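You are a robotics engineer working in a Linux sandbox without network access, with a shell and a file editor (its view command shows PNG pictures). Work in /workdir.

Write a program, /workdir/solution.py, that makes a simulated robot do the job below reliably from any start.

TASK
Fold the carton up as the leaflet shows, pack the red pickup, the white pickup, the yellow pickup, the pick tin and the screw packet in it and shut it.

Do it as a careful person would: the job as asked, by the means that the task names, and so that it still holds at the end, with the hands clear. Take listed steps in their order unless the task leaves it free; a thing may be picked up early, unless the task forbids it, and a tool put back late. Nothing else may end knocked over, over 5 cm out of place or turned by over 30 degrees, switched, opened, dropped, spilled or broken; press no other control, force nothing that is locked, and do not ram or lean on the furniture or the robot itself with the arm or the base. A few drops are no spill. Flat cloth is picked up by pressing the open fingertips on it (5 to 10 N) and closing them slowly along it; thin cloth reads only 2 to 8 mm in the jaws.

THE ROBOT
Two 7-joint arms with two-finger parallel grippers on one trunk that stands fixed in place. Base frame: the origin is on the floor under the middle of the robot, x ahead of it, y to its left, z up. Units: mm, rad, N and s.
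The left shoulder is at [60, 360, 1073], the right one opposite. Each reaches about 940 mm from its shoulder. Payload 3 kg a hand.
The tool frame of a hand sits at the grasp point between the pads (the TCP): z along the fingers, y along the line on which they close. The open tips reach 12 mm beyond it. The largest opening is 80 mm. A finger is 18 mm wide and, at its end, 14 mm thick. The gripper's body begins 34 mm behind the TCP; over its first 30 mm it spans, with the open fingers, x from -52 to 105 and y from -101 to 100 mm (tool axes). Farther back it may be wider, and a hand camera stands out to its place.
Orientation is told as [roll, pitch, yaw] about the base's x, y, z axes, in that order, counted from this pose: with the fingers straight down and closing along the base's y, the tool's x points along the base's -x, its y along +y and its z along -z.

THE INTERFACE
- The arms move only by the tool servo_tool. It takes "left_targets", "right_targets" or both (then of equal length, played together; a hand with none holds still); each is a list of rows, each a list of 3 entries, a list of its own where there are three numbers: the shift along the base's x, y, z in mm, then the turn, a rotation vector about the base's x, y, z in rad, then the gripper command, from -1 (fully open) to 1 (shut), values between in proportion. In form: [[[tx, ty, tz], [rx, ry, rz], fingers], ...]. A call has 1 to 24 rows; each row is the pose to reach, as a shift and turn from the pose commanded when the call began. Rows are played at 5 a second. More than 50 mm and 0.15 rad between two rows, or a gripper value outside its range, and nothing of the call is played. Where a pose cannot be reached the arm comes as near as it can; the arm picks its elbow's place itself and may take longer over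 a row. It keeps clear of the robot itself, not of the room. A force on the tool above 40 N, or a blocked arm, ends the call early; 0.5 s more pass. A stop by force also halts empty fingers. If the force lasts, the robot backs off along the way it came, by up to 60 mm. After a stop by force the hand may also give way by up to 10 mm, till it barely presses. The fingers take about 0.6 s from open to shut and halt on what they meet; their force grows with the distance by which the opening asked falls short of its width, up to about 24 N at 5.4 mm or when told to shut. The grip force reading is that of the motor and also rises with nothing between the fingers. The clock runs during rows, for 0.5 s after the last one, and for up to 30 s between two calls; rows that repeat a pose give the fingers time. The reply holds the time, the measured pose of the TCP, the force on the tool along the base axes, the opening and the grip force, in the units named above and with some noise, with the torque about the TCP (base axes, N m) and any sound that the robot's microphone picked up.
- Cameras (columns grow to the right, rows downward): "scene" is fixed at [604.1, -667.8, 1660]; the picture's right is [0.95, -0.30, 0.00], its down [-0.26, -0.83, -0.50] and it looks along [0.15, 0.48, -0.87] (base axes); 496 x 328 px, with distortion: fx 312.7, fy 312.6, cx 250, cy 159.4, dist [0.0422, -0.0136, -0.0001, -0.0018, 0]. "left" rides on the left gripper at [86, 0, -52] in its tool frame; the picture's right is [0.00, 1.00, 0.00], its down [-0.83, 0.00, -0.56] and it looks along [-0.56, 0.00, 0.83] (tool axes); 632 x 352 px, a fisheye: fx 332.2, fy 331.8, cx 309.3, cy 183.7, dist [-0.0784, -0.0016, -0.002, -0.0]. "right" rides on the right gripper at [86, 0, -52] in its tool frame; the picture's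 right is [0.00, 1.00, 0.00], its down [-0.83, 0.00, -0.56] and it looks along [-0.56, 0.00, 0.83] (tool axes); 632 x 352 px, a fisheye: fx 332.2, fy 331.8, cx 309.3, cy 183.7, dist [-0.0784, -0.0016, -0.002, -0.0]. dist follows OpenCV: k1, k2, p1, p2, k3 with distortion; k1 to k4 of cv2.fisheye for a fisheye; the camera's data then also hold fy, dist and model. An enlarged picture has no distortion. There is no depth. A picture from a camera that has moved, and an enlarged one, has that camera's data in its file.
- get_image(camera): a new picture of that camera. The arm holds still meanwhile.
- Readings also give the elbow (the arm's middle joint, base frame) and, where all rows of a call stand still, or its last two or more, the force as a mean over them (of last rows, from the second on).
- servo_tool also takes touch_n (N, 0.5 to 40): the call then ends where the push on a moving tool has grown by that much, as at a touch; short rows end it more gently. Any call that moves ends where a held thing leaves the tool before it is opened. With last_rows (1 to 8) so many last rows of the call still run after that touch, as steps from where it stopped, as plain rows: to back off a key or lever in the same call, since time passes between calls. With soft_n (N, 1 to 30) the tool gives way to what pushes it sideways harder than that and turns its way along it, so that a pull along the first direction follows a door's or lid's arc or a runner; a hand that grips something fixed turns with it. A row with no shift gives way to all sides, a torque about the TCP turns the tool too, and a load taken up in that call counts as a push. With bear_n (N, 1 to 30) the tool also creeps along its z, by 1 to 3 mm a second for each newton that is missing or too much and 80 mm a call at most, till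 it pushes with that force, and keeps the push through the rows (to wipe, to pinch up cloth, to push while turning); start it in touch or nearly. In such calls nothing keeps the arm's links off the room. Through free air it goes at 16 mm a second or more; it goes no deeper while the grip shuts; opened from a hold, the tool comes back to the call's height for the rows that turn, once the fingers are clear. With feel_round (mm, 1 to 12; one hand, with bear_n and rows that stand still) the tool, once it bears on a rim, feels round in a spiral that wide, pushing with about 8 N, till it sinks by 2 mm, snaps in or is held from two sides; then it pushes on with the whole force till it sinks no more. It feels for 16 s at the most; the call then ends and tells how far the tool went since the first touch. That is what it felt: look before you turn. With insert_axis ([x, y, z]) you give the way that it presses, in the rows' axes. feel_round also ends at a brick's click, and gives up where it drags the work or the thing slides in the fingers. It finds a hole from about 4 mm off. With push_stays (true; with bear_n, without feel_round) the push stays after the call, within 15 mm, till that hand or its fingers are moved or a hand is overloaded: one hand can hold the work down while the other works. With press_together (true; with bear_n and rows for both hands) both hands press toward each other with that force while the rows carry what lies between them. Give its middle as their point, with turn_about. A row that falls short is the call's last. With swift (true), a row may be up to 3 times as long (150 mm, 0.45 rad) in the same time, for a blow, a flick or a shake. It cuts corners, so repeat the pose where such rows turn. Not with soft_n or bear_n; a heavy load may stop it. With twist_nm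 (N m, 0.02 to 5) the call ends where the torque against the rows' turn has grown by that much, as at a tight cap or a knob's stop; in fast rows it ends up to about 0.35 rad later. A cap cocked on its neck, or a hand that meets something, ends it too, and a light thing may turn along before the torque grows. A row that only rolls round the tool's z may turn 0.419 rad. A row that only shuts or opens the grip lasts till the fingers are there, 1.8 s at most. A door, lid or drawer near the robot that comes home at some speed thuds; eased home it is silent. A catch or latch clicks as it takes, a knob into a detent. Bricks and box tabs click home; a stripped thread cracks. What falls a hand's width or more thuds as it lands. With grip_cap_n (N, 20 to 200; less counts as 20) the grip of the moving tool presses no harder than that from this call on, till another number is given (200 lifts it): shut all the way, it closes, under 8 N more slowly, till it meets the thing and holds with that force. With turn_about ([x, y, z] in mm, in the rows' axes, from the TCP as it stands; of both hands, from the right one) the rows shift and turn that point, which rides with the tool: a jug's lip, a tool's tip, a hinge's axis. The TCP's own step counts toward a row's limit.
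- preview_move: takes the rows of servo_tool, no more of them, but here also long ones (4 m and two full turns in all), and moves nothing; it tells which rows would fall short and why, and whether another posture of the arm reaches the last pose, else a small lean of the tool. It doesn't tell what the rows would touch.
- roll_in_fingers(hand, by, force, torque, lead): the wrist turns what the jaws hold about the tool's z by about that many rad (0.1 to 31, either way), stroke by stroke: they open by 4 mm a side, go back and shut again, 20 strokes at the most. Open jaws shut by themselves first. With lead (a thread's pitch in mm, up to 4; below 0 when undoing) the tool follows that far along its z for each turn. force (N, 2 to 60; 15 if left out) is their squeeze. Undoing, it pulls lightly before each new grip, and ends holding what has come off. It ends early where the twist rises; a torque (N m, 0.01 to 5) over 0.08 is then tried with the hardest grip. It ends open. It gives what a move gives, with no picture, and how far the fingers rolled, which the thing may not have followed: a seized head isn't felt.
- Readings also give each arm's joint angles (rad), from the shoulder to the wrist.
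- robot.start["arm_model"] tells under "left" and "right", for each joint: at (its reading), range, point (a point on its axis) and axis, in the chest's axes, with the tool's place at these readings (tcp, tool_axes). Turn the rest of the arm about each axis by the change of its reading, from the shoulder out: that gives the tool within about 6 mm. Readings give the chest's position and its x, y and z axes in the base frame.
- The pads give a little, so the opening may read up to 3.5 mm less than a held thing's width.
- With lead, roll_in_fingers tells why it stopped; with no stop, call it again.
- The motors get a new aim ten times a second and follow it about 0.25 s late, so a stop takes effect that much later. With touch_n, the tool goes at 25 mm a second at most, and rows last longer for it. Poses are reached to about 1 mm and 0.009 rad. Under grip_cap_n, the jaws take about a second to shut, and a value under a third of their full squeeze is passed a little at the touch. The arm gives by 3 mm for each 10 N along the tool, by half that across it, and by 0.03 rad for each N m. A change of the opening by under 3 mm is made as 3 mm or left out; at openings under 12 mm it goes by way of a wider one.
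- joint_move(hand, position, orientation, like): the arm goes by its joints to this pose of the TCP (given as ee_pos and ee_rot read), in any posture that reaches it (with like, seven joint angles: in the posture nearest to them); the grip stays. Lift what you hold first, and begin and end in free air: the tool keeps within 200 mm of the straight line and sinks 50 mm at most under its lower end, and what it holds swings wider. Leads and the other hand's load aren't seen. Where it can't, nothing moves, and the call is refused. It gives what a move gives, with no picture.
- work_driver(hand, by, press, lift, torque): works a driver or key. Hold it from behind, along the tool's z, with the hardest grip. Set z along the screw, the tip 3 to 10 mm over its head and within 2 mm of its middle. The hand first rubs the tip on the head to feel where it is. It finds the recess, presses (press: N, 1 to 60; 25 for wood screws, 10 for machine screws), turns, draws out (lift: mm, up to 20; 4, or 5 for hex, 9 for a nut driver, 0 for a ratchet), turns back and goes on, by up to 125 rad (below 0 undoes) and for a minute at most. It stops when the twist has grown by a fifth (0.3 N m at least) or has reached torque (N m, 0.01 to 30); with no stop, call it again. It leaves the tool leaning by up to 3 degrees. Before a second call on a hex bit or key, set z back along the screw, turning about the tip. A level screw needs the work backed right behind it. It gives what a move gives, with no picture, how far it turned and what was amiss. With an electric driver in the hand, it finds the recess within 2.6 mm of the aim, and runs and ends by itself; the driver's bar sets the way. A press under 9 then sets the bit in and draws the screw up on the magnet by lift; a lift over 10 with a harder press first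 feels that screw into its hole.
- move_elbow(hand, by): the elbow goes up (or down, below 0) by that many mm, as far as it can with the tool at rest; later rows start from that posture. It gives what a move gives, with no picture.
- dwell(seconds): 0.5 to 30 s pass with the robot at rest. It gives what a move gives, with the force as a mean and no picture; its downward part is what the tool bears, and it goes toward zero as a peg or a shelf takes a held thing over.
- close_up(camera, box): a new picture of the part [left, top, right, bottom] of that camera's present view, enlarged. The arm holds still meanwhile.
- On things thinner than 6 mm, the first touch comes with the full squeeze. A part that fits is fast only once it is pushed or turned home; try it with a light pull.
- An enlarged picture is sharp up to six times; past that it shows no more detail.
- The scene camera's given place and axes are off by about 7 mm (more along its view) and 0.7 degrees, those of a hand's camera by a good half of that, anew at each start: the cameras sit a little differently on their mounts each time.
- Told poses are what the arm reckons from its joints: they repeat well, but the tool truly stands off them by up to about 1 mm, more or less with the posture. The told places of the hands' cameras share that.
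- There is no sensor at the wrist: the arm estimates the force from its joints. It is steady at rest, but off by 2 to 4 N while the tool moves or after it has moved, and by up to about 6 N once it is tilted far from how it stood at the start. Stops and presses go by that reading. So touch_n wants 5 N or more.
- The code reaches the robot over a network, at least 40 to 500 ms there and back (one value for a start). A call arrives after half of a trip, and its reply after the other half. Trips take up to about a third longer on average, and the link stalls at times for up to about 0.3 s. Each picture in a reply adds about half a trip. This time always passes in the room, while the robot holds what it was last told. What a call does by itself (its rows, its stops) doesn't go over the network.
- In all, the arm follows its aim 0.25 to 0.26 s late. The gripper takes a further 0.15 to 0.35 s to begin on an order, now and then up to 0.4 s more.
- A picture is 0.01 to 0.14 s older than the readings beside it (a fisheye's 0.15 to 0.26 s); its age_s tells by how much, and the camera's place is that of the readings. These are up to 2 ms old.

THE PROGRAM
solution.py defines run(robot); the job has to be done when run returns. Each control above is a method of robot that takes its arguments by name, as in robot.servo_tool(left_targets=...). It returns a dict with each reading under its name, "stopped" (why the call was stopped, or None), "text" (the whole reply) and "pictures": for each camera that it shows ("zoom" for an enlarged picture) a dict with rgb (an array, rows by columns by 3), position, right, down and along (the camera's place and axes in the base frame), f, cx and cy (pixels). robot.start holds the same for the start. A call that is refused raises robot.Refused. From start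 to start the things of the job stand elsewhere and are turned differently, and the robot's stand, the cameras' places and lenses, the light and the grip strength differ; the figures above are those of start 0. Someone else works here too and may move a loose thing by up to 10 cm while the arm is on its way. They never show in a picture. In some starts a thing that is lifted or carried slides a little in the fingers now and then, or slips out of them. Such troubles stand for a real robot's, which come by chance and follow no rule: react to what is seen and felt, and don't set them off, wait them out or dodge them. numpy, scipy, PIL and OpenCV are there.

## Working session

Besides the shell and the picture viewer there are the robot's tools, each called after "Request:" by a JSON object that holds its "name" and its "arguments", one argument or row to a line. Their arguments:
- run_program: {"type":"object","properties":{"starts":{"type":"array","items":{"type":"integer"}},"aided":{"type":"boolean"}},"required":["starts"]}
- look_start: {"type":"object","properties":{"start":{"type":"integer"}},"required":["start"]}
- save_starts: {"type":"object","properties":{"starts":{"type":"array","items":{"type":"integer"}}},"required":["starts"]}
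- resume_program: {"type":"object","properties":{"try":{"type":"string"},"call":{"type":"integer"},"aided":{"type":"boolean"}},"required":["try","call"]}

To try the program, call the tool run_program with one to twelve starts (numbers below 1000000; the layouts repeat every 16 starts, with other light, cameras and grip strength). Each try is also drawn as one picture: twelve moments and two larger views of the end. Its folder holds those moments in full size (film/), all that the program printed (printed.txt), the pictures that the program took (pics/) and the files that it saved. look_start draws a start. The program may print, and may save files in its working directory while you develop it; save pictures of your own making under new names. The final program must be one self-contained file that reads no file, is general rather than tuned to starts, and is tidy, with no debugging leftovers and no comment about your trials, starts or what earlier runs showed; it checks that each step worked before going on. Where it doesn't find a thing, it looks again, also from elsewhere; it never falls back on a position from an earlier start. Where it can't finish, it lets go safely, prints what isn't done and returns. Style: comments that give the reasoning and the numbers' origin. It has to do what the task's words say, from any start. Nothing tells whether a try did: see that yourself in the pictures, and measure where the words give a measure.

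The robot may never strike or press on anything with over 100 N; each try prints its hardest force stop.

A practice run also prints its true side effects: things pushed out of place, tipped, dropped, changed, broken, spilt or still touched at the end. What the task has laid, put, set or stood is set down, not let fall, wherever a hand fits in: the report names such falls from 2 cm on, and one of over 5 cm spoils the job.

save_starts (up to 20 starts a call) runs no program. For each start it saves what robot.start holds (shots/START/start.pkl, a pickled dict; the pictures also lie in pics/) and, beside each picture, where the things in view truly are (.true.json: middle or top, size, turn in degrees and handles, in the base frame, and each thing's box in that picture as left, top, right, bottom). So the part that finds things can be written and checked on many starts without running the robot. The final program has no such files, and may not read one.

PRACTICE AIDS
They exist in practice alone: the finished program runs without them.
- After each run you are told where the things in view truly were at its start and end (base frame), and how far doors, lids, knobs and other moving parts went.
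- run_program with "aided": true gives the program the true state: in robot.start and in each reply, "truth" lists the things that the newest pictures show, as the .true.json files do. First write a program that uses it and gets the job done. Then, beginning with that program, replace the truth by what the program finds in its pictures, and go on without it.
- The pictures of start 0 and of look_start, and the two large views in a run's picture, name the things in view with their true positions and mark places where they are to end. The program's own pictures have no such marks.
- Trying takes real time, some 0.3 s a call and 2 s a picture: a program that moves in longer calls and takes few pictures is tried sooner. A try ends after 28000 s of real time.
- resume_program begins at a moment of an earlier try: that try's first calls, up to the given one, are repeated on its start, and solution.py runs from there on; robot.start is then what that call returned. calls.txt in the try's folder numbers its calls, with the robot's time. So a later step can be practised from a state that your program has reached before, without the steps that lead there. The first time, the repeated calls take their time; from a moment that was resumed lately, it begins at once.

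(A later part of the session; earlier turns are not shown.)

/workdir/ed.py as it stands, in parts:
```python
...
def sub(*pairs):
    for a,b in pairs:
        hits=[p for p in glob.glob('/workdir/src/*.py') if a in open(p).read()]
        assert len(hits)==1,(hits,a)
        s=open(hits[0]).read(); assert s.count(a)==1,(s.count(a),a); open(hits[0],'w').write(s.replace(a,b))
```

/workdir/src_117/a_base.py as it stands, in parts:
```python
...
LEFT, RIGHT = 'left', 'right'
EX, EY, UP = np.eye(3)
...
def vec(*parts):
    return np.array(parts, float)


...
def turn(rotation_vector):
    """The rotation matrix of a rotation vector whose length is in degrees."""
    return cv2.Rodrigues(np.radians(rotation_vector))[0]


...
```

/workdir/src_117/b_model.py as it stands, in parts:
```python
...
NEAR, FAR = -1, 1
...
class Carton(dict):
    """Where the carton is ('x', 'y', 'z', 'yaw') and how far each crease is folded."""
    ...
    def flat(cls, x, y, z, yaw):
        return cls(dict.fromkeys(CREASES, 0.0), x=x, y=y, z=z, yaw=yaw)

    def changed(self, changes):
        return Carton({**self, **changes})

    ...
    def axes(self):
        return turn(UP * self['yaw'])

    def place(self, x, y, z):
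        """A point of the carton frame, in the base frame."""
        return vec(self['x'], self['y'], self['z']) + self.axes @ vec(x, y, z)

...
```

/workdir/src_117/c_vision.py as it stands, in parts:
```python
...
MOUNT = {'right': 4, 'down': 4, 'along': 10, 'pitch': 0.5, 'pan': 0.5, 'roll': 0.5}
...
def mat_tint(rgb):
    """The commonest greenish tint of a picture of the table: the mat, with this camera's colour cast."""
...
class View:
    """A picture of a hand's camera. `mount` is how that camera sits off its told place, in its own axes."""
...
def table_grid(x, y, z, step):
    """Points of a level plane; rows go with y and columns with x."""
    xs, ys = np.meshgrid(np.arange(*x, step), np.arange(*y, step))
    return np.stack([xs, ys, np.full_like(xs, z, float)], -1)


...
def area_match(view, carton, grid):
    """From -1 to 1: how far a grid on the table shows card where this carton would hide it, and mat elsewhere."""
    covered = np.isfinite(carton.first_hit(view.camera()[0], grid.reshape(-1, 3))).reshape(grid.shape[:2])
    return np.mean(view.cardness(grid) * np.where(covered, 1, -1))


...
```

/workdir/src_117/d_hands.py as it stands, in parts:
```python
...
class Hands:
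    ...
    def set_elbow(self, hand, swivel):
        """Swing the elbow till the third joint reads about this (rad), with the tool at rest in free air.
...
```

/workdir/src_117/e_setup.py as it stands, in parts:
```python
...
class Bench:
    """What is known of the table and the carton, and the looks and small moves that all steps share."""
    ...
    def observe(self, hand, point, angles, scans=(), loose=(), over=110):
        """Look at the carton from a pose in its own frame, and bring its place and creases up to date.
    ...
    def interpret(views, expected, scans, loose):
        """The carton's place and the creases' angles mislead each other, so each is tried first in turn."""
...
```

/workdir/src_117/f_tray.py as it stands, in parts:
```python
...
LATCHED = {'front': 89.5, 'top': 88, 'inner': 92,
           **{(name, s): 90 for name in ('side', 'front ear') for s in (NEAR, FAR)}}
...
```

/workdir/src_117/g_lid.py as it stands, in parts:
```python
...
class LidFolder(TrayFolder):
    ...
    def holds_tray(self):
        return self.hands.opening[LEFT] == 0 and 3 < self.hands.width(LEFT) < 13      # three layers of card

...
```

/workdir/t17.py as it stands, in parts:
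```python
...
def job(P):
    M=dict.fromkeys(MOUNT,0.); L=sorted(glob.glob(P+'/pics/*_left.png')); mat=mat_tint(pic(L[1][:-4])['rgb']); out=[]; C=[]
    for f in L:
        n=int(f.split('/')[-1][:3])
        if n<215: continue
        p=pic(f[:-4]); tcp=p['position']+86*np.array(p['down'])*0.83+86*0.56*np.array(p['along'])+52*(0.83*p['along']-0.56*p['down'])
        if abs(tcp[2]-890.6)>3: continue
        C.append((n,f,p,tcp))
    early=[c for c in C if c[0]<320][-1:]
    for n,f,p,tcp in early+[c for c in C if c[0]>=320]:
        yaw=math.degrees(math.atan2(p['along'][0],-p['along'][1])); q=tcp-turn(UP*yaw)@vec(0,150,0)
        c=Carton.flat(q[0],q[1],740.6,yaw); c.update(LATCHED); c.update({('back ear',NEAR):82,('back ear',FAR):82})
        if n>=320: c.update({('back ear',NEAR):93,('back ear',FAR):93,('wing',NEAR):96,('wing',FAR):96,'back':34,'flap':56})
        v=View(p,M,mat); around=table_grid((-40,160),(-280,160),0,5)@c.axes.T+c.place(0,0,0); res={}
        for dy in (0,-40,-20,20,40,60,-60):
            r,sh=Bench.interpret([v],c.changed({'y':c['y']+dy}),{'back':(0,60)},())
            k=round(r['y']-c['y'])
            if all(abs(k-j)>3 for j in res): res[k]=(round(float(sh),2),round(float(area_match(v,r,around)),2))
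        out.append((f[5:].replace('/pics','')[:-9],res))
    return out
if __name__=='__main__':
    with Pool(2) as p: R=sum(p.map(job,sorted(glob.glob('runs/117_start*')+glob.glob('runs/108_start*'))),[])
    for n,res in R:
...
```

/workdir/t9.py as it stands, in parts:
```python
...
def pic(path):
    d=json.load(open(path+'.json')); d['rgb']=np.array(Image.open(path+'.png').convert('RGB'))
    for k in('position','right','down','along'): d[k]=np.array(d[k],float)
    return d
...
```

```bash
cd /workdir && cat src/e_setup.py src/f_tray.py
```

```text
# ---------------------------------------------------------------- the job

POSE_SPREAD = {'x': 15, 'y': 15, 'yaw': 4}
OVERHANG_AT = 60        # the blank is folded with its middle this far in from the table's front edge


class Bench:
    """What is known of the table and the carton, and the looks and small moves that all steps share."""

    def __init__(self, robot):
        self.robot = robot
        self.hands = Hands(robot)
        self.mount = {hand: dict.fromkeys(MOUNT, 0.0) for hand in (LEFT, RIGHT)}
        self.mat = {}
        self.pressing = {}          # the hands that hold card down, and at which point
        self.loaded = set()         # the hands that carry a thing
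        self.carton = None
        self.front = None           # the table's front edge, as a frame with +x across the table
        self.room = None            # in that frame, the y up to which the table is clear beyond the carton

    # -- small moves, given in the carton frame

    def axes(self, yaw, lean_x=0, lean_y=0):
        return self.carton.axes @ pointing(yaw, lean_x, lean_y)

    def height(self, above):
        return self.carton['z'] + above

    def park(self, hand):
        """Out of the other hand's way, and of its camera's."""
        side = 1 if hand == LEFT else -1
        place = vec(520, 200 if hand == LEFT else -560, 1020)
        self.hands.travel(hand, place, pointing(-90 * side), OPEN, over=self.hands.tcp[hand][2] + 60)

    def press(self, hand, point, axes, opening, force, over=110):
        """Hold the card down with the fingertips."""
        if hand in self.pressing:
            return
        tcp = self.carton.place(*point) - leading(axes, -UP, opening)
        self.hands.travel(hand, tcp + UP * 20, axes, opening, self.height(over))
        # A pressing arm creeps away from its shoulder by a quarter of its give, so aim that much nearer.
        inward = unit((SHOULDER[hand] - tcp) * (1, 1, 0))
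        self.hands.go(hand, to(tcp + UP * 5, mm=15), to(tcp + (inward / 4 - UP) * force * GIVE, mm=2))
        if self.hands.lag(hand)[2] < force * GIVE / 3:
            raise Trouble('the holding hand found nothing to press on')
        self.pressing[hand] = point

    def lift_off(self, hand, by=80):
        self.pressing.pop(hand, None)
        self.hands.go(hand, *self.hands.relieve(hand), to(self.hands.measured(hand)[0] + UP * by, mm=30))

    def let_go(self):
        """After trouble: take the pushes out, open what is pinched and draw both hands back along their fingers."""
        for hand in (RIGHT, LEFT):
            try:
                if hand in self.pressing:
                    self.lift_off(hand)
                    continue
                tcp, axes = self.hands.measured(hand)
                if self.carton and tcp[2] < self.height(200):
                    pinches = self.hands.opening[hand] < self.hands.width(hand) - 1.5
                    self.hands.go(hand, to(tcp, opening=self.hands.width(hand) + 14 * pinches, mm=5, wait=0.6),
                                  to(tcp - axes[:, 2] * 60, mm=12), to(tcp - axes[:, 2] * 60 + UP * 30))
            except Blocked:
                continue

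    def achieve(self, what, is_done, act, tries=3):
        """Act till the check passes. After a blocked move the hands are taken off and the step starts afresh."""
        reason = 'it did not stay'
        for attempt in range(tries + 1):
            try:
                if is_done():
                    return
                if attempt < tries:
                    act(attempt)
            except Trouble as trouble:
                print(f'Trouble with {what}: {trouble}.')
                reason = trouble
                self.let_go()
        raise Trouble(f'{what} ({reason})')

    # -- looks

    def view(self, hand):
        # A picture is up to 0.26 s older than the readings, so the arm has to have stood still before.
        self.hands.go(hand, to(wait=0.2))
        picture = self.robot.get_image(camera=hand)['pictures'][hand]
        if hand not in self.mat:
            self.mat[hand] = mat_tint(picture['rgb'])
        return View(picture, self.mount[hand], self.mat[hand])

    def view_from(self, hand, tcp, axes, over=110):
        self.hands.travel(hand, tcp, axes, 0 if hand in self.loaded else OPEN, self.height(over))
        return self.view(hand)

    def observe(self, hand, point, angles, scans=(), loose=(), over=110):
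        """Look at the carton from a pose in its own frame, and bring its place and creases up to date.

        `scans` maps the creases whose angle is in doubt to their possible range; those in `loose` are only refined.
        """
        views = []
        for shift in (vec(0, 0, 0), vec(-30, 0, 60), vec(30, 0, 110)):      # from elsewhere, if it isn't found
            views.append(self.view_from(hand, self.carton.place(*(shift + point)), self.axes(*angles), over))
            carton, share = self.interpret(views, self.carton, dict(scans), loose)
            if share < 0.6:     # someone may have moved it
                moved, _ = search_carton(views[-1], self.carton, np.arange(-45, 46, 3), 140)
                carton, share = max((carton, share), self.interpret(views, moved, dict(scans), loose),
                                    key=lambda result: result[1])
            if share >= 0.4:
                self.carton = carton
                return views[-1]
        raise Trouble('the carton is not where it was, nor near there')

    @staticmethod
    def interpret(views, expected, scans, loose):
        """The carton's place and the creases' angles mislead each other, so each is tried first in turn."""
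        results = []
        for carton in (fit_carton(views, expected, POSE_SPREAD, reaches=(16, 8, 4), ignore=scans)[0], Carton(expected)):
            for crease, (low, high) in scans.items():
                carton[crease] = scan_crease(views, carton, crease, np.arange(low, high + 1, 2.0))
            spreads = {**POSE_SPREAD, **dict.fromkeys([*scans, *loose], 5)}
            results.append(fit_carton(views, carton, spreads, reaches=(8, 4, 3)))
        return max(results, key=lambda result: result[1])

    # -- finding the blank

    def find_blank(self):
        """Look over the table ahead for the flat blank, at any turn and on any usual table height."""
        for x, y in ((720, -240), (700, 0), (680, -460)):
            self.hands.travel(RIGHT, vec(x, y, 1030), pointing(0, 20), OPEN, over=1030)
            view = self.view(RIGHT)
            found = [search_carton(view, Carton.flat(x, y, z, 0), np.arange(-180, 180, 4), 260)
                     for z in (700, 740, 780)]
            blank, share = fit_carton([view], max(found, key=lambda result: result[1])[0],
                                      {'x': 50, 'y': 50, 'z': 30, 'yaw': 10}, reaches=(20, 14, 8, 4, 3))
            if share > 0.55:
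                self.carton = blank
                return view
        raise Trouble('the blank was not found')

    def survey(self):
        """Find the blank, and use its known outline to learn how the right camera really sits."""
        self.park(LEFT)
        views = [self.find_blank()]
        middle = self.carton.place(0, -75, 0)
        for shift, angles in (((-30, -30, 160), (90, -10, -15)), ((-90, 0, 220), (180, -10, 0)),
                              ((-40, 60, 200), (90, 0, 0))):
            views.append(self.view_from(RIGHT, middle + shift, pointing(*angles)))
        spreads = {'x': 50, 'y': 50, 'yaw': 10}
        self.carton, _ = fit_carton(views, self.carton, {**spreads, 'z': 30}, [self.mount[RIGHT]], (20, 12, 6, 3))
        # Pictures can't tell a lower table from a camera set further back; a touch does.
        tcp = self.carton.place(0, 0, CARD + TIP)
        self.hands.travel(RIGHT, tcp + UP * 25, pointing(90), 0, self.height(110))
        if not self.hands.go(RIGHT, to(tcp + UP * 12, mm=5), to(tcp - UP * 20, mm=1.2), touch_n=6):
            raise Trouble('the table was not felt')
        self.hands.go(RIGHT, to(self.hands.tcp[RIGHT] - UP * 3, mm=1.5, wait=0.4))
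        self.carton['z'] = self.hands.measured(RIGHT)[0][2] - TIP - CARD + 0.3 * self.hands.lag(RIGHT)[2]
        self.report('touch', RIGHT, ())
        self.lift_off(RIGHT)
        self.carton, _ = fit_carton(views, self.carton, spreads, [self.mount[RIGHT]], (12, 6, 3, 3))
        if min(fit_carton([view], self.carton, POSE_SPREAD, reaches=(3,))[1] for view in views) < 0.45:
            raise Trouble('the pictures of the blank do not agree')
        x, yaw = table_front(views, self.carton['z'])
        self.front = Carton.flat(x, 0, self.carton['z'], yaw)
        self.room = self.clear_up_to(views)

    def on_table(self):
        """The carton's distance in from the table's front edge, its place along it and its turn against it."""
        x, y, _ = self.front.axes.T @ (self.carton.place(0, 0, 0) - self.front.place(0, 0, 0))
        return x, y, wrap(self.carton['yaw'] - self.front['yaw'])

    def laid_at(self, x, y, yaw=0):
        """The carton as it would lie at such a place on the table."""
        x, y, _ = self.front.place(x, y, 0)
        return self.carton.changed({'x': x, 'y': y, 'yaw': self.front['yaw'] + yaw})

    def clear_up_to(self, views):
        """How far toward the left the strip of table that the carton needs shows bare mat (or the carton)."""
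        step, start = 3.0, self.on_table()[1]
        grid = table_grid((32, 200), (start, start + 420), 0, step) @ self.front.axes.T + self.front.place(0, 0, 0)
        clear = np.zeros(grid.shape[:2], bool)
        for view in views:
            clear |= np.logical_and(*view.shows_mat(grid))
        covered = np.isfinite(self.carton.first_hit(views[-1].camera()[0], grid.reshape(-1, 3))).reshape(clear.shape)
        clear |= cv2.dilate(covered.astype(np.uint8), np.ones((5, 5))) > 0
        taken = cv2.morphologyEx((~clear).astype(np.uint8), cv2.MORPH_OPEN, np.ones((4, 4))).any(1)
        return start + step * (taken.argmax() if taken.any() else len(taken))

    # -- bringing the blank to the table's edge

    def draw_blank(self, goal):
        """Slide the blank with the fingertips on its middle; they have more friction on it than the mat has."""
        self.press(RIGHT, (0, -70, CARD), self.axes(90), OPEN, 12)
        self.hands.go(RIGHT, to(self.hands.tcp[RIGHT] + goal.place(0, 0, 0) - self.carton.place(0, 0, 0), mm=4))
        self.lift_off(RIGHT)
        self.carton = goal

    def shove(self, contacts, goal):
        """Push the blank to the goal with the two open fingers on these two points of its edge (None: on top)."""
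        if contacts is None:
            return self.draw_blank(goal)
        a, b = vec(*contacts[0], 0), vec(*contacts[1], 0)
        way = np.cross(UP, unit(b - a))
        opening = np.linalg.norm(b - a) - FINGER
        yaw = wrap(math.degrees(math.atan2(way[1], way[0])) - 45, 180) + 45
        # Leaning the way of the push makes the fingertips' lowest edge lead, which the 3 mm card needs.
        axes = pointing(yaw, *(way[:2] * (18 if way[0] < -0.5 else 6)))

        def pose(carton, back=0):
            turned = carton.axes @ axes
            tip = turned @ vec(HALF_FINGER * np.sign(axes[:, 0] @ way), 0, TIP)
            return carton.place(*((a + b) / 2 - way * back)) - tip, turned

        tcp, turned = pose(self.carton, back=9)
        self.hands.travel(RIGHT, tcp + UP * 25, turned, opening, self.height(90))
        self.hands.go(RIGHT, to(tcp + UP * 5, mm=15), to(tcp, mm=2), to(pose(self.carton)[0], mm=4),
                      to(*pose(goal), mm=8, deg=1.7), to(pose(goal, back=6)[0] + UP * 3, mm=6),
                      to(pose(goal, back=6)[0] + UP * 60))
        self.carton = goal

    def folding_range(self):
        """Where along the table the blank may lie to be folded."""
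        # Its front end must clear what lies beyond it, and the far front ear (128, 130) be in the left hand's reach.
        y_most = min(self.room - 205, -160)
        ahead = self.front['x'] + OVERHANG_AT + 128 - SHOULDER[LEFT][0]
        return min(SHOULDER[LEFT][1] - 130 - math.sqrt(max(835 ** 2 - ahead ** 2, 0)), y_most - 16), y_most

    def next_shove(self):
        """Which edge to push and where to, or None if the blank lies right."""
        x, y, yaw = self.on_table()
        far_side = (135.5, -22), (133.5, -112)
        y_least, y_most = self.folding_range()
        if abs(yaw) > 7 and x > OVERHANG_AT + 15:
            # Pushed about 150 mm off its middle, the blank turns about a point as far off on the other side.
            contacts, pivot = (((122.8, -190), (122.8, -268)), 70) if yaw > 0 else (((135.5, 30), (133.5, 116)), -225)
            if np.linalg.norm((self.carton.place(*contacts[0], 0) - SHOULDER[RIGHT])[:2]) > 800:
                return far_side[::-1], self.laid_at(x - 45 * cos(yaw), y - 45 * sin(yaw), yaw * 0.85)
            left = yaw - np.clip(yaw, -22, 22)
            return (sorted(contacts, key=lambda p: p[1]),
                    self.laid_at(x - pivot * (sin(yaw) - sin(left)), y + pivot * (cos(yaw) - cos(left)), left))
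        if y > y_most:      # the fingers need 35 mm between its front end and what lies beyond
            return (((45, 192.8), (-45, 192.8)) if self.room - y > 192.8 + 35 else None,
                    self.laid_at(x, max(y_most - 12, (y_most + y_least) / 2)))
        if y < y_least:
            return ((-45, -339), (45, -339)), self.laid_at(x, min(y_least + 25, (y_most + y_least) / 2))
        if x < OVERHANG_AT - 5 or (abs(yaw) > 2.5 and x < OVERHANG_AT + 3):
            return ((-135.5, -22), (-133.5, -112)), self.laid_at(OVERHANG_AT + 8 + 3 * abs(yaw), y)
        if x > OVERHANG_AT + 3:
            return far_side[::-1], self.laid_at(OVERHANG_AT, y)
        return None

    def lay_blank(self):
        """Lay the blank square to the table, its near edges over the front edge, where a finger gets under them."""
        def lies_right():
            self.observe(RIGHT, (10, -50, 230), (0, 15, 0))
            return self.next_shove() is None

        self.achieve('laying the blank at the edge', lies_right, lambda _: self.shove(*self.next_shove()), tries=10)

    def calibrate_left(self):
        """The blank's place is known by now, so its outline tells how the left camera sits."""
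        self.park(RIGHT)
        views = [self.view_from(LEFT, self.carton.place(*point), self.axes(*angles))
                 for point, angles in (((20, 90, 210), (0, 10, 10)), ((10, 110, 190), (-90, 0, 0)),
                                       ((-20, 110, 210), (-170, -10, 10)))]
        self.carton, share = fit_carton(views, self.carton, {'x': 0.2, 'y': 0.2, 'yaw': 0.05}, [self.mount[LEFT]],
                                        (24, 20, 12, 6, 3, 3))
        if share < 0.5:
            raise Trouble("the left camera's pictures of the blank do not agree")



CHAIN = 'front', 'top', 'inner'
SPRUNG = {'front': 50, 'top': 54, 'inner': 58}      # as these spring back when the tabs have missed
< truncated lines 276-320 >
...    if self.pressing.get(holder) != point:
            for busy in list(self.pressing):
                self.lift_off(busy, 100)
            for _ in range(3):      # while nothing holds it, it may be moved
                self.hands.travel(hand, self.carton.place(*self.LOOKS[hand][0]), self.axes(*self.LOOKS[hand][1]),
                                  OPEN, self.height(110))
                self.hands.travel(holder, self.carton.place(*point) + UP * 130, self.axes(*angles), opening,
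                                  self.height(110))
                look()
                if self.carton['side', FAR] < 60 or not self.lies_astray():
                    break
                self.put_back()
            # With its elbow out, the right wrist leaves room for the left hand beside it.
            self.hands.set_elbow(RIGHT, 0.7 if hold == self.ON_BASE else 0.1)
            self.press(holder, point, self.axes(*angles), opening, 25)
        look()

    def stands(self, hold, crease, least):
        self.look_held(hold, {crease: (-14, 104)})
        return self.carton[crease] >= least

    # -- step 2: the sides

    def at_side(self, s, y, axes, angle, overlap, push):
        """The TCP that has the fingers against a side's edge at this angle, reaching `overlap` past that edge."""
        out = s * self.carton.axes[:, 0]
        lean = math.degrees(math.asin(axes[:, 2] @ out))
        tip = (self.carton.place(s * HALF, y, CARD / 2) + 49 * swing(out, UP, angle)
               + CARD / 2 * swing(out, UP, angle - 90) - overlap * swing(out, UP, max(angle, 90 + lean))
               + push * swing(out, UP, max(180, angle + 90)))
        return tip - leading(axes, -out - UP / 2), axes

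    def start_far_side(self, attempt):
        """No finger gets under card that lies flat, but pushed against its edge, friction takes it up."""
        axes, push = self.axes(180, 0, -15), (9, 7, 10, 9)[attempt]
        start, _ = self.at_side(FAR, 62, axes, 0, 0, -6)
        self.hands.travel(RIGHT, start + UP * 25, axes, 0, self.height(80))
        rise = [to(*self.at_side(FAR, 62, axes, a, max(0, a - 25) * 0.12, push * min(1, 1.3 - a / 90)), mm=2.5)
                for a in np.linspace(0, 62, 10)[1:]]
        clear = rise[-1][0] + self.carton.axes[:, 0] * 30 + UP * 5
        self.hands.go(RIGHT, to(start + UP * 6, mm=15), to(start - UP * 0.9, mm=1.5),
                      to(*self.at_side(FAR, 62, axes, 0, 0.7, push), mm=2, wait=0.4), *rise,
                      to(clear, mm=6), to(clear + UP * 50))

    def fold_side(self, s):
        """Bend a side as far as its ears allow (140 degrees), which leaves it standing at about 80."""
        def pose(angle, push):
            if s == FAR:
                return self.at_side(s, 45, self.axes(90, 0, -18), angle, 9, push)
            # The near side hangs over the table's edge, and a finger that leans out wedges under it.
            flat = np.interp(angle, (10, 45), (1, 0))
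            return self.at_side(s, 0, self.axes(-90, -16 * flat, 10), angle, 9 + 4 * flat, push + 3 * flat)

        hand, now = RIGHT if s == FAR else LEFT, self.carton['side', s]
        self.hands.travel(hand, *pose(now, -13), 0, self.height(100))
        back = [to(*pose(a, 0), mm=10) for a in np.linspace(156, 76, 6)]
        self.hands.go(hand, *[to(*pose(a, 2), mm=4, deg=3) for a in np.linspace(now, 156, 16)], to(wait=3), *back,
                      to(back[-1][0] + UP * 50 + self.carton.axes[:, 0] * s * 5))
        self.carton['side', s] = 80

    def fold_sides(self):
        def started():
            self.press(LEFT, (-35, 70, CARD), self.axes(-90, -8, 18), 0, 24)
            self.observe(RIGHT, (110, 0, 130), (180, 0, -15), {('side', FAR): (0, 60)})
            return self.carton['side', FAR] > 10

        self.achieve('lifting the far side', started, self.start_far_side, tries=4)
        for s, hold in ((FAR, self.ON_INNER_WALL), (NEAR, self.ON_LID)):
            self.achieve('folding a side up', lambda: self.stands(hold, ('side', s), 78), lambda _: self.fold_side(s))

    # -- step 3: the ears

    def fold_ear(self, hand, axes, ear):
        """Sweep an ear round its upright crease with the side of the shut fingers."""
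        s, end = ear[1], 1 if ear[0] == 'front ear' else -1
        crease = self.carton.place(s * 91, FRONT_EAR if end > 0 else BACK_EAR, 0)
        straight, inward = end * self.carton.axes[:, 1], -s * self.carton.axes[:, 0]
        corners = np.array([axes @ vec(x, y, z) for x in (-HALF_FINGER, HALF_FINGER)
                            for y in (-FINGER, FINGER) for z in (-5, TIP)])

        def tcp(angle, gap=0):
            way = swing(straight, inward, angle + 90)
            share = np.exp(corners @ way / 1.5)         # the corner that touches, changing over smoothly
            touching = share @ corners / share.sum()
            touching += way * ((corners @ way).max() - touching @ way)
            # At first it pushes low, so that the side doesn't tip in; later it slides up and toward the crease.
            # Both keep the ear's corner from jamming on the card under it.
            point = (crease + swing(straight, inward, angle) * np.interp(angle, (40, 90, 140), (45, 33, 38))
                     - way * (gap + CARD / 2) - touching)
            tip = self.height(np.interp(angle, (40, 100, 108, 135), (17, 29, 29, 13)))
            return vec(*point[:2], tip - leading(axes, -UP)[2])

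        now = self.carton[ear] - 6
        self.hands.travel(hand, tcp(now, 12), axes, 0, self.height(100))
        most = 140 if end > 0 else 134      # a back ear is pinched square later; more here would bend the side out
        self.hands.go(hand, *[to(tcp(a), mm=7) for a in np.linspace(now, most, 19)], to(wait=3),
                      *[to(tcp(a), mm=10) for a in np.linspace(most, 56, 7)], to(tcp(56) + UP * 55))
        self.carton[ear] = 76

    def fold_ears(self):
        def sweep(hand, ear, attempt):
            if hand == RIGHT:
                self.fold_ear(hand, self.axes(90), ear)
            elif ear[1] == NEAR:
                self.fold_ear(hand, self.axes(-90, 0, 10), ear)
            else:       # to reach, it leans along the ear as far as its camera allows, and only then over the ear
                x, y = lean_to_reach(self.carton.place(128 + 10 * attempt, 128, 0))
                lean_y = min(10 + y, 20)
                self.fold_ear(hand, self.axes(-90, min(0, x + 0.6 * (lean_y - y)), lean_y), ear)

        for hand, hold, name, sides in ((LEFT, self.ON_LID, 'front ear', (FAR, NEAR)),
                                        (RIGHT, self.ON_INNER_WALL, 'back ear', (NEAR, FAR))):
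            for ear in [(name, s) for s in sides]:
                self.achieve('folding an ear in', lambda: self.stands(hold, ear, 62), lambda n: sweep(hand, ear, n))

    def stand_sides(self):
        """A crease stays anywhere in a band of some 12 degrees; the ears' sweeps leave the sides at its low end."""
        self.look_held(self.ON_INNER_WALL, {('side', s): (56, 100) for s in (NEAR, FAR)})
        for s, y, axes in ((NEAR, -30, self.axes(90, 4, -6)), (FAR, 0, self.axes(90, 0, -18))):
            clear = self.at_side(s, y, axes, self.carton['side', s], 12, -10)
            self.hands.travel(RIGHT, *clear, 0, self.height(100))
            self.hands.go(RIGHT, to(*self.at_side(s, y, axes, 90, 12, 2), mm=3, wait=1), to(*clear, mm=5))
            self.carton['side', s] = 82

    # -- steps 4 to 6: the front wall, its top and the inner wall

    def start_front(self):
        """Hook the leaning fingers under the corner that hangs over the table's edge and raise the three panels."""
        axes = self.axes(-90, -40, 0)
        x, _, yaw = self.on_table()
        tip_x = min(-69, (170 * sin(yaw) - x) / cos(yaw) - 6)       # 6 mm short of the table
        if tip_x < -78:
            raise Trouble('the front wall no longer hangs over the edge')
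        rise = (tip_x + 82) / math.tan(math.radians(40))            # from the tip up to where the card's edge rests

        def tcp(angle, radius, x=tip_x, below=0):
            return (self.carton.place(x, HALF + radius * cos(angle), radius * sin(angle) - rise - below)
                    - axes @ vec(-HALF_FINGER, FINGER, TIP))

        self.hands.travel(LEFT, tcp(0, 84, -112, 9), axes, 0, self.height(100))
        self.hands.go(LEFT, to(tcp(0, 84, below=9), mm=8), to(tcp(0, 84), mm=3),
                      *[to(tcp(a, 84 - a / 12), mm=5) for a in np.linspace(0, 68, 9)[1:]], to(wait=2),
                      *[to(tcp(a, 84), mm=10) for a in (55, 40, 25, 14)], to(tcp(14, 84, -112), mm=10),
                      to(tcp(14, 84, -112) + UP * 70))
        self.carton.update(front=26, top=8, inner=3)

    def inner_finger(self, y, z, axes, opening=40, x=-35, corner=(0, FINGER / 2)):
        """The left hand with the tip of the finger that goes inside the tray at this point."""
        return self.carton.place(x, y, z) - axes @ vec(corner[0], -opening / 2 - corner[1], TIP), axes, opening

    def lay_top_over(self):
        """One finger raises the wall and lays its top over; then the hand turns, so that the other is outside."""
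        def under_end(*angles):
            a, b, c = np.cumsum(angles)
            return (vec(0, HALF + 9, 0.5) + WALL * swing(EY, UP, a) + 6 * swing(EY, UP, b) + 49 * swing(EY, UP, c)
                    + CARD / 2 * swing(EY, UP, c - 90) - 10 * swing(EY, UP, max(c, 90)))[1:]

        finger, axes = self.inner_finger, self.axes(-90, -11, 10)
        now = [self.carton[name] for name in CHAIN]
        stages = [now] + [k for k in ((35, 22, 8), (49, 30, 10), (60, 30, 10), (70, 30, 8), (80, 28, 8), (87, 28, 8))
                          if sum(k) > sum(now) + 5]
        y, z = under_end(*now)
        self.hands.travel(LEFT, *finger(y + 10, z, axes), self.height(130))
        self.hands.go(LEFT, *[to(*finger(*under_end(*k), axes), mm=5) for k in stages])
        self.report('curl')
        # Pressed close to its creases, the wall's top bears on the ears and so draws the sides upright.
        self.hands.go(LEFT, *[to(*finger(y, z, axes), mm=4) for y, z in ((67, 77), (66, 66), (66, 57), (66, 49))])
        self.report(49)
        self.carton.update(SPRUNG, inner=5)
        pivot = dict(x=-42, corner=(HALF_FINGER, FINGER))
        self.hands.go(LEFT, to(*finger(60, 50, axes, **pivot), mm=4), to(*finger(43, 52, axes, **pivot), mm=4))
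        self.lift_off(RIGHT, 20)
        self.hands.go(RIGHT, to(self.carton.place(20, -120, 150)))
        self.hands.go(LEFT, *[to(*finger(43, 52, self.axes(-90 * t, -8 - 3 * t, 10 * t * t), **pivot), mm=8, deg=6)
                              for t in np.linspace(1, 0, 10)])
        self.report('pivot')

    def catch_curl(self):
        """A roll that has sprung open is taken between the fingers again, from along the wall, and stood up."""
        def pose(angle, height):
            outside = vec(0, HALF, CARD / 2) + height * swing(EY, UP, angle) + 8 * swing(EY, UP, angle - 90)
            axes = self.axes(0, -5, min(90 - angle, 25))
            return self.carton.place(*(outside - EX * 33)) - axes @ vec(0, 22, TIP), axes, 44

        now = self.carton['front']
        self.hands.travel(LEFT, *pose(now - 4, 90), self.height(130))
        self.hands.go(LEFT, to(*pose(now - 4, 42), mm=6))
        self.report('caught')
        self.hands.go(LEFT, *[to(*pose(a, 42), mm=3, deg=3) for a in np.linspace(now, 96, 7)])
        self.lift_off(RIGHT, 100)

    def tuck_inner(self):
        """Plough the inner wall down, pinch it to the front wall and press its tabs into their slots."""
        axes, clicks = self.axes(0, -5, 0), self.hands.clicks

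        def plough(y, z, opening=40, wait=0):
            self.hands.go(LEFT, to(*self.inner_finger(y, z, axes, opening, x=-33), mm=3, wait=wait))
            self.report(z)

        # Raising the wall has pushed the ears in, and the inner wall can jam on their edges: the hand then lags by
        # over 8 mm instead of 3. The press leaves the sides upright, so that a short lift lets the ears spring back.
        for lift in (0, 56, 58, 60):
            if lift:
                plough(49, lift, wait=1)
            plough(49, 43)
            plough(49, 35, wait=2)
            if self.hands.lag(LEFT)[2] < 6:
                break
        for y, z, opening in ((51, 28, 33), (55, 22, 28), (55, 14, 28)):
            plough(y, z, opening)
        self.carton.update(LATCHED)
        tcp, _, _ = self.inner_finger(72, 11, axes, 9, x=-33)
        for _ in range(3):
            self.hands.go(LEFT, to(tcp, axes, 0, mm=3, wait=0.8))
            self.report('shut')
            for rock in (-7, 5, -7):        # rocking walks the tabs over the base; three layers of card are 9 mm
                if self.hands.width(LEFT) > 11:
                    self.hands.go(LEFT, to(axes=turn(self.carton.axes[:, 0] * rock) @ axes, deg=1.7),
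                                  to(axes=axes, deg=1.7))
                    self.report(f'rock {rock}')
            # The palm has to press the wall's top while the pinch keeps the tabs over their slots. The pads would
            # bear the whole push by friction, so the hand is swayed, which lets them slip down.
            for depth, lean in ((9, -5), (12, -13), (15, 3), (17, -5)):
                self.hands.go(LEFT, to(tcp - UP * depth, self.axes(0, lean, 0), mm=2, deg=2))
                self.report(f'press {depth}')
            # Once the tabs are in the slots' mouths the pinch is eased, and the whole push sends them home.
            self.hands.go(LEFT, to(tcp - UP * 10, opening=13, mm=4, wait=0.4), to(tcp - UP * 21, mm=2, wait=1))
            self.report('press more')
            if self.hands.clicks > clicks:
                break
        self.hands.go(LEFT, to(tcp, mm=4), to(opening=40, wait=0.4), to(tcp + UP * 70, mm=25))

    def fold_front(self):
        def rolled():
            return self.carton['top'] > 40

        def latched():
            if not rolled():
                self.look_held(self.ON_BASE, dict.fromkeys(CHAIN, (0, 100)))
                return False
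            self.observe(LEFT, *self.LOOKS[LEFT], {'front': (30, 94)})
            return self.carton['front'] > 70

        def go_on(_):
            if rolled():
                self.carton.update(SPRUNG, front=self.carton['front'])
                self.look_held(self.ON_LID, {'front': (30, 70)})
                self.catch_curl()
            elif self.carton['front'] > 12:
                self.lay_top_over()
            else:
                return self.start_front()
            self.tuck_inner()

        self.achieve('rolling the front wall over', latched, go_on, tries=6)
        self.carton.update(LATCHED)
        # The tabs click at half their depth. A fingertip, lower on the inside, sends the inner wall all the way down.
        self.press(LEFT, (0, 74, WALL + CARD), self.axes(-90, 0, -6), 0, 28)
        self.hands.go(LEFT, to(wait=2))
        self.report('seat')
        self.lift_off(LEFT)
```

```bash
cd /workdir && python3 - <<'E'
from ed import sub
sub(("""    def take_tray(self):
        if self.holds_tray():
            return
        self.hands.set_elbow(RIGHT, 0.1)
        self.observe(LEFT, *self.LOOKS[LEFT], {'back': (0, 60)})
""","""    def find_tray(self):
        \"\"\"A wall's top can be taken for its foot, about a wall's height off; so fits from either side are compared.\"\"\"
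        scans = {'back': (0, 60)}
        view = self.observe(LEFT, *self.LOOKS[LEFT], scans)
        around = table_grid((-40, 160), (-280, 160), 0, 5) @ self.carton.axes.T + self.carton.place(0, 0, 0)
        fits = [self.interpret([view], self.carton.changed({'y': self.carton['y'] + shift}), scans, ())
                for shift in (0, -25, 25, -50, 50)]
        self.carton = max(fits, key=lambda fit: fit[1] + area_match(view, fit[0], around))[0]

    def take_tray(self):
        if self.holds_tray():
            return
        self.hands.set_elbow(RIGHT, 0.1)
        self.find_tray()
"""))
E
cat t9.py | head -30; sed -n 1,50p src/f_tray.py
```

```text
import json,sys,pickle,glob,numpy as np,cv2
from PIL import Image
exec(''.join(open(f).read() for f in sorted(glob.glob('src/[a-i]_*.py'))))
def pic(path):
    d=json.load(open(path+'.json')); d['rgb']=np.array(Image.open(path+'.png').convert('RGB'))
    for k in('position','right','down','along'): d[k]=np.array(d[k],float)
    return d
if __name__=='__main__':
    P='runs/117_start92/pics/'
    first=sorted(glob.glob(P+'*_left.png'))[1][:-4]
    mat=mat_tint(pic(first)['rgb']); M=dict.fromkeys(MOUNT,0.)
    th=THINGS[1]
    v=View(pic(P+'432_left'),M,mat); place,yaw=find_thing(v,th,[th],vec(720,130,760),230); print(place,yaw,LAST)
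    for n in (429,435,441,448,454,480,486,492):
        v=View(pic(P+f'{n}_left'),M,mat); r=find_thing(v,th,[th],place,90)
        grid=table_grid((-141,141),(-141,141),0,1.5)+place; px=v.project(grid); seen=sample(v.valid,px)>.99
        tint=np.clip(sample(v.tint,px)+MAT_TINT,-.9,.9); bal=np.insert((1+tint)/(1-tint),1,1,-1)*(sample(v.rgb[...,1],px)*seen)[...,None]
        h,s,_=cv2.split(cv2.cvtColor(np.float32(bal),cv2.COLOR_RGB2HSV)); m=bal.min(2); top=th.outside(grid-place,yaw)[0]<-3
        print(n,r and r[0].round(),round(LAST,2),'median',np.median(m[seen]).round(),'top',np.percentile(m[top],[25,50,75]).round(),'sat',np.percentile(s[top],[25,50,75]).round(2))
    Image.fromarray(np.uint8(np.hstack([np.clip(m,0,255),np.clip(s*500,0,255)]))).resize((1128,564)).save('v/a.png')


CHAIN = 'front', 'top', 'inner'
SPRUNG = {'front': 50, 'top': 54, 'inner': 58}      # as these spring back when the tabs have missed
LATCHED = {'front': 89.5, 'top': 88, 'inner': 92,
           **{(name, s): 90 for name in ('side', 'front ear') for s in (NEAR, FAR)}}


class TrayFolder(Bench):
    """Steps 2 to 6 of the leaflet.

    A crease that is held for some seconds springs back to about 0.66 of its angle less 12 degrees,
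    so each panel is bent well past where it is to stand.
    """

    LOOKS = {RIGHT: ((0, -100, 150), (90, 0, -15)), LEFT: ((0, 150, 150), (-90, 0, 5))}

    # Ways to hold the blank down: hand, point, tool angles, opening. Two fingers far apart keep it from turning.
    ON_INNER_WALL = LEFT, (0, 163, CARD), (-90, 0, 13), OPEN
    ON_LID = RIGHT, (0, -158, CARD), (90, 0, -12), OPEN
    ON_BASE = RIGHT, (25, -50, CARD), (90, -10, -9), 0      # leaning, its body fits inside one side and over the other

    def lies_astray(self):
        """Too far in for a finger to get under the front's corner, too far out to be held, or out of its range?"""
        x, y, yaw = self.on_table()
        y_least, y_most = self.folding_range()
        return not (53 < x - 170 * sin(yaw) < 70 and abs(yaw) < 6 and y_least - 12 < y < y_most + 10)

    def put_back(self):
        """Take the half-folded blank by its far side and slide it back to its place."""
        pinch, goal = (HALF + 2, 0, 36), self.laid_at(OVERHANG_AT, np.mean(self.folding_range()))
        self.park(LEFT)
        self.hands.travel(RIGHT, self.carton.place(*pinch) + UP * 35, self.axes(90), 34, self.height(110))
        self.hands.go(RIGHT, to(self.carton.place(*pinch), mm=12), to(opening=0, wait=0.8),
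                      to(goal.place(*pinch), goal.axes @ pointing(90), mm=10, deg=3), to(opening=24, wait=0.6),
                      to(goal.place(*pinch) + UP * 60))
        self.carton = goal
        self.park(RIGHT)

    def look_held(self, hold, scans):
        """Have the blank held down in this way, and look at it with the hand that is free to work."""
        holder, point, angles, opening = hold
        hand = LEFT if holder == RIGHT else RIGHT

        def look():
            sides = [('side', s) for s in (NEAR, FAR) if self.carton['side', s] > 10]
            self.observe(hand, *self.LOOKS[hand], scans, [side for side in sides if side not in scans])

        if self.pressing.get(holder) != point:
            for busy in list(self.pressing):
```

```bash
cd /workdir && cat > t18.py <<'E'
from t9 import *
from multiprocessing import Pool
import time
cv2.setNumThreads(1)
def job(P):
    M=dict.fromkeys(MOUNT,0.); L=sorted(glob.glob(P+'/pics/*_left.png')); mat=mat_tint(pic(L[1][:-4])['rgb']); out=[]; C=[]
    for f in L:
        n=int(f.split('/')[-1][:3])
        if n<215: continue
        p=pic(f[:-4]); tcp=p['position']+86*np.array(p['down'])*0.83+86*0.56*np.array(p['along'])+52*(0.83*p['along']-0.56*p['down'])
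        if abs(tcp[2]-890.6)>3: continue
        C.append((n,f,p,tcp))
    early=[c for c in C if c[0]<320][-1:]
    for n,f,p,tcp in early+[c for c in C if c[0]>=320]:
        yaw=math.degrees(math.atan2(p['along'][0],-p['along'][1])); q=tcp-turn(UP*yaw)@vec(0,150,0)
        c=Carton.flat(q[0],q[1],740.6,yaw); c.update(LATCHED); c.update({('back ear',NEAR):82,('back ear',FAR):82})
        if n>=320: c.update({('back ear',NEAR):93,('back ear',FAR):93,('wing',NEAR):96,('wing',FAR):96,'back':34,'flap':56})
        v=View(p,M,mat); scans={'back':(0,60)}
        first,sh=Bench.interpret([v],c,scans,())
        t=time.process_time()
        around=table_grid((-40,160),(-280,160),0,5)@first.axes.T+first.place(0,0,0)
        fits=[Bench.interpret([v],first.changed({'y':first['y']+s}),scans,()) for s in (0,-25,25,-50,50)]
        best=max(fits,key=lambda f:f[1]+area_match(v,f[0],around))
        out.append((f[5:].replace('/pics','')[:-9],round(first['y']-c['y']),round(float(sh),2),round(best[0]['y']-c['y']),round(float(best[1]),2),round(time.process_time()-t,1)))
    return out
if __name__=='__main__':
    with Pool(2) as p: R=sum(p.map(job,sorted(glob.glob('runs/117_start*')+glob.glob('runs/108_start*'))),[])
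    for r in R: print(*r,'<<<' if abs(r[1]-r[3])>3 else '')
E
python3 t18.py
```

```text
108_start64/254 0 0.7 0 0.7 1.5 
108_start65/256 4 0.72 4 0.72 1.5 
108_start65/645 6 0.62 6 0.62 1.5 
108_start70/243 -3 0.71 -3 0.72 1.4 
108_start71/251 -2 0.61 -2 0.62 1.4 
108_start71/456 -18 0.54 26 0.63 1.4 <<<
108_start72/253 -3 0.6 -3 0.6 1.4 
108_start75/250 1 0.7 1 0.72 1.4 
108_start79/253 2 0.79 2 0.79 1.3 
108_start79/422 -12 0.46 30 0.63 1.4 <<<
108_start79/431 1 0.79 1 0.8 1.3 
108_start82/246 4 0.76 4 0.76 1.3 
108_start83/244 -1 0.55 -1 0.56 1.4 
117_start80/255 2 0.59 2 0.58 1.3 
117_start81/252 -1 0.69 -1 0.69 1.3 
117_start81/590 0 0.64 0 0.66 1.4 
117_start84/257 -1 0.83 -1 0.83 1.3 
117_start85/248 -2 0.61 -2 0.61 1.3 
117_start86/254 5 0.65 5 0.65 1.4 
117_start87/254 1 0.66 1 0.66 1.4 
117_start87/464 -14 0.56 30 0.66 1.5 <<<
117_start87/474 1 0.64 1 0.64 1.4 
117_start88/254 -2 0.82 -2 0.82 1.4 
117_start89/261 -3 0.72 -3 0.72 1.4 
117_start90/242 0 0.57 0 0.56 1.3 
117_start91/251 -6 0.78 -6 0.78 1.3 
117_start92/237 3 0.66 3 0.67 1.4 
117_start93/254 -6 0.66 -6 0.66 1.3 
117_start93/566 11 0.68 11 0.68 1.4 
```

```bash
cd /workdir && ./fin && cp solution.py final_118.py && rm -rf src_118 && cp -r src src_118 && diff final_117.py solution.py; wc -l solution.py
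```

```text
1867 lines
1222a1223,1231
>     def find_tray(self):
>         """A wall's top can be taken for its foot, about a wall's height off; so fits from either side are compared."""
>         scans = {'back': (0, 60)}
>         view = self.observe(LEFT, *self.LOOKS[LEFT], scans)
>         around = table_grid((-40, 160), (-280, 160), 0, 5) @ self.carton.axes.T + self.carton.place(0, 0, 0)
>         fits = [self.interpret([view], self.carton.changed({'y': self.carton['y'] + shift}), scans, ())
>                 for shift in (0, -25, 25, -50, 50)]
>         self.carton = max(fits, key=lambda fit: fit[1] + area_match(view, fit[0], around))[0]
> 
1227c1236
<         self.observe(LEFT, *self.LOOKS[LEFT], {'back': (0, 60)})
---
>         self.find_tray()
1444c1453,1454
<     pale = (saturation < 0.22) & (balanced.min(2) > 1.3 * np.median(balanced.min(2)[seen]))     # print, poles, glare
---
>     grey = np.minimum(balanced.min(2), 255)
>     usual = np.median(grey[seen])
1445a1456,1458
>         # In the hand's shadow, white is bright only against the 75 mm round it. The mat is pale too, but greener.
>         usual = np.minimum(usual, cv2.medianBlur(np.uint8(np.where(seen, grey, usual)), 51))
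>         pale = (saturation < 0.22) & (grey > 1.3 * usual) & (tint[..., 0] > MAT_TINT[0] + 0.02)
1447c1460,1462
<     else:       # yellow differs from card only in being stronger, so it is also looked for at a higher saturation
---
>     else:
>         pale = (saturation < 0.22) & (grey > 1.3 * usual)       # print, poles and glare
>         # Yellow differs from card only in being stronger, so it is also looked for at a higher saturation.
1867 solution.py
```

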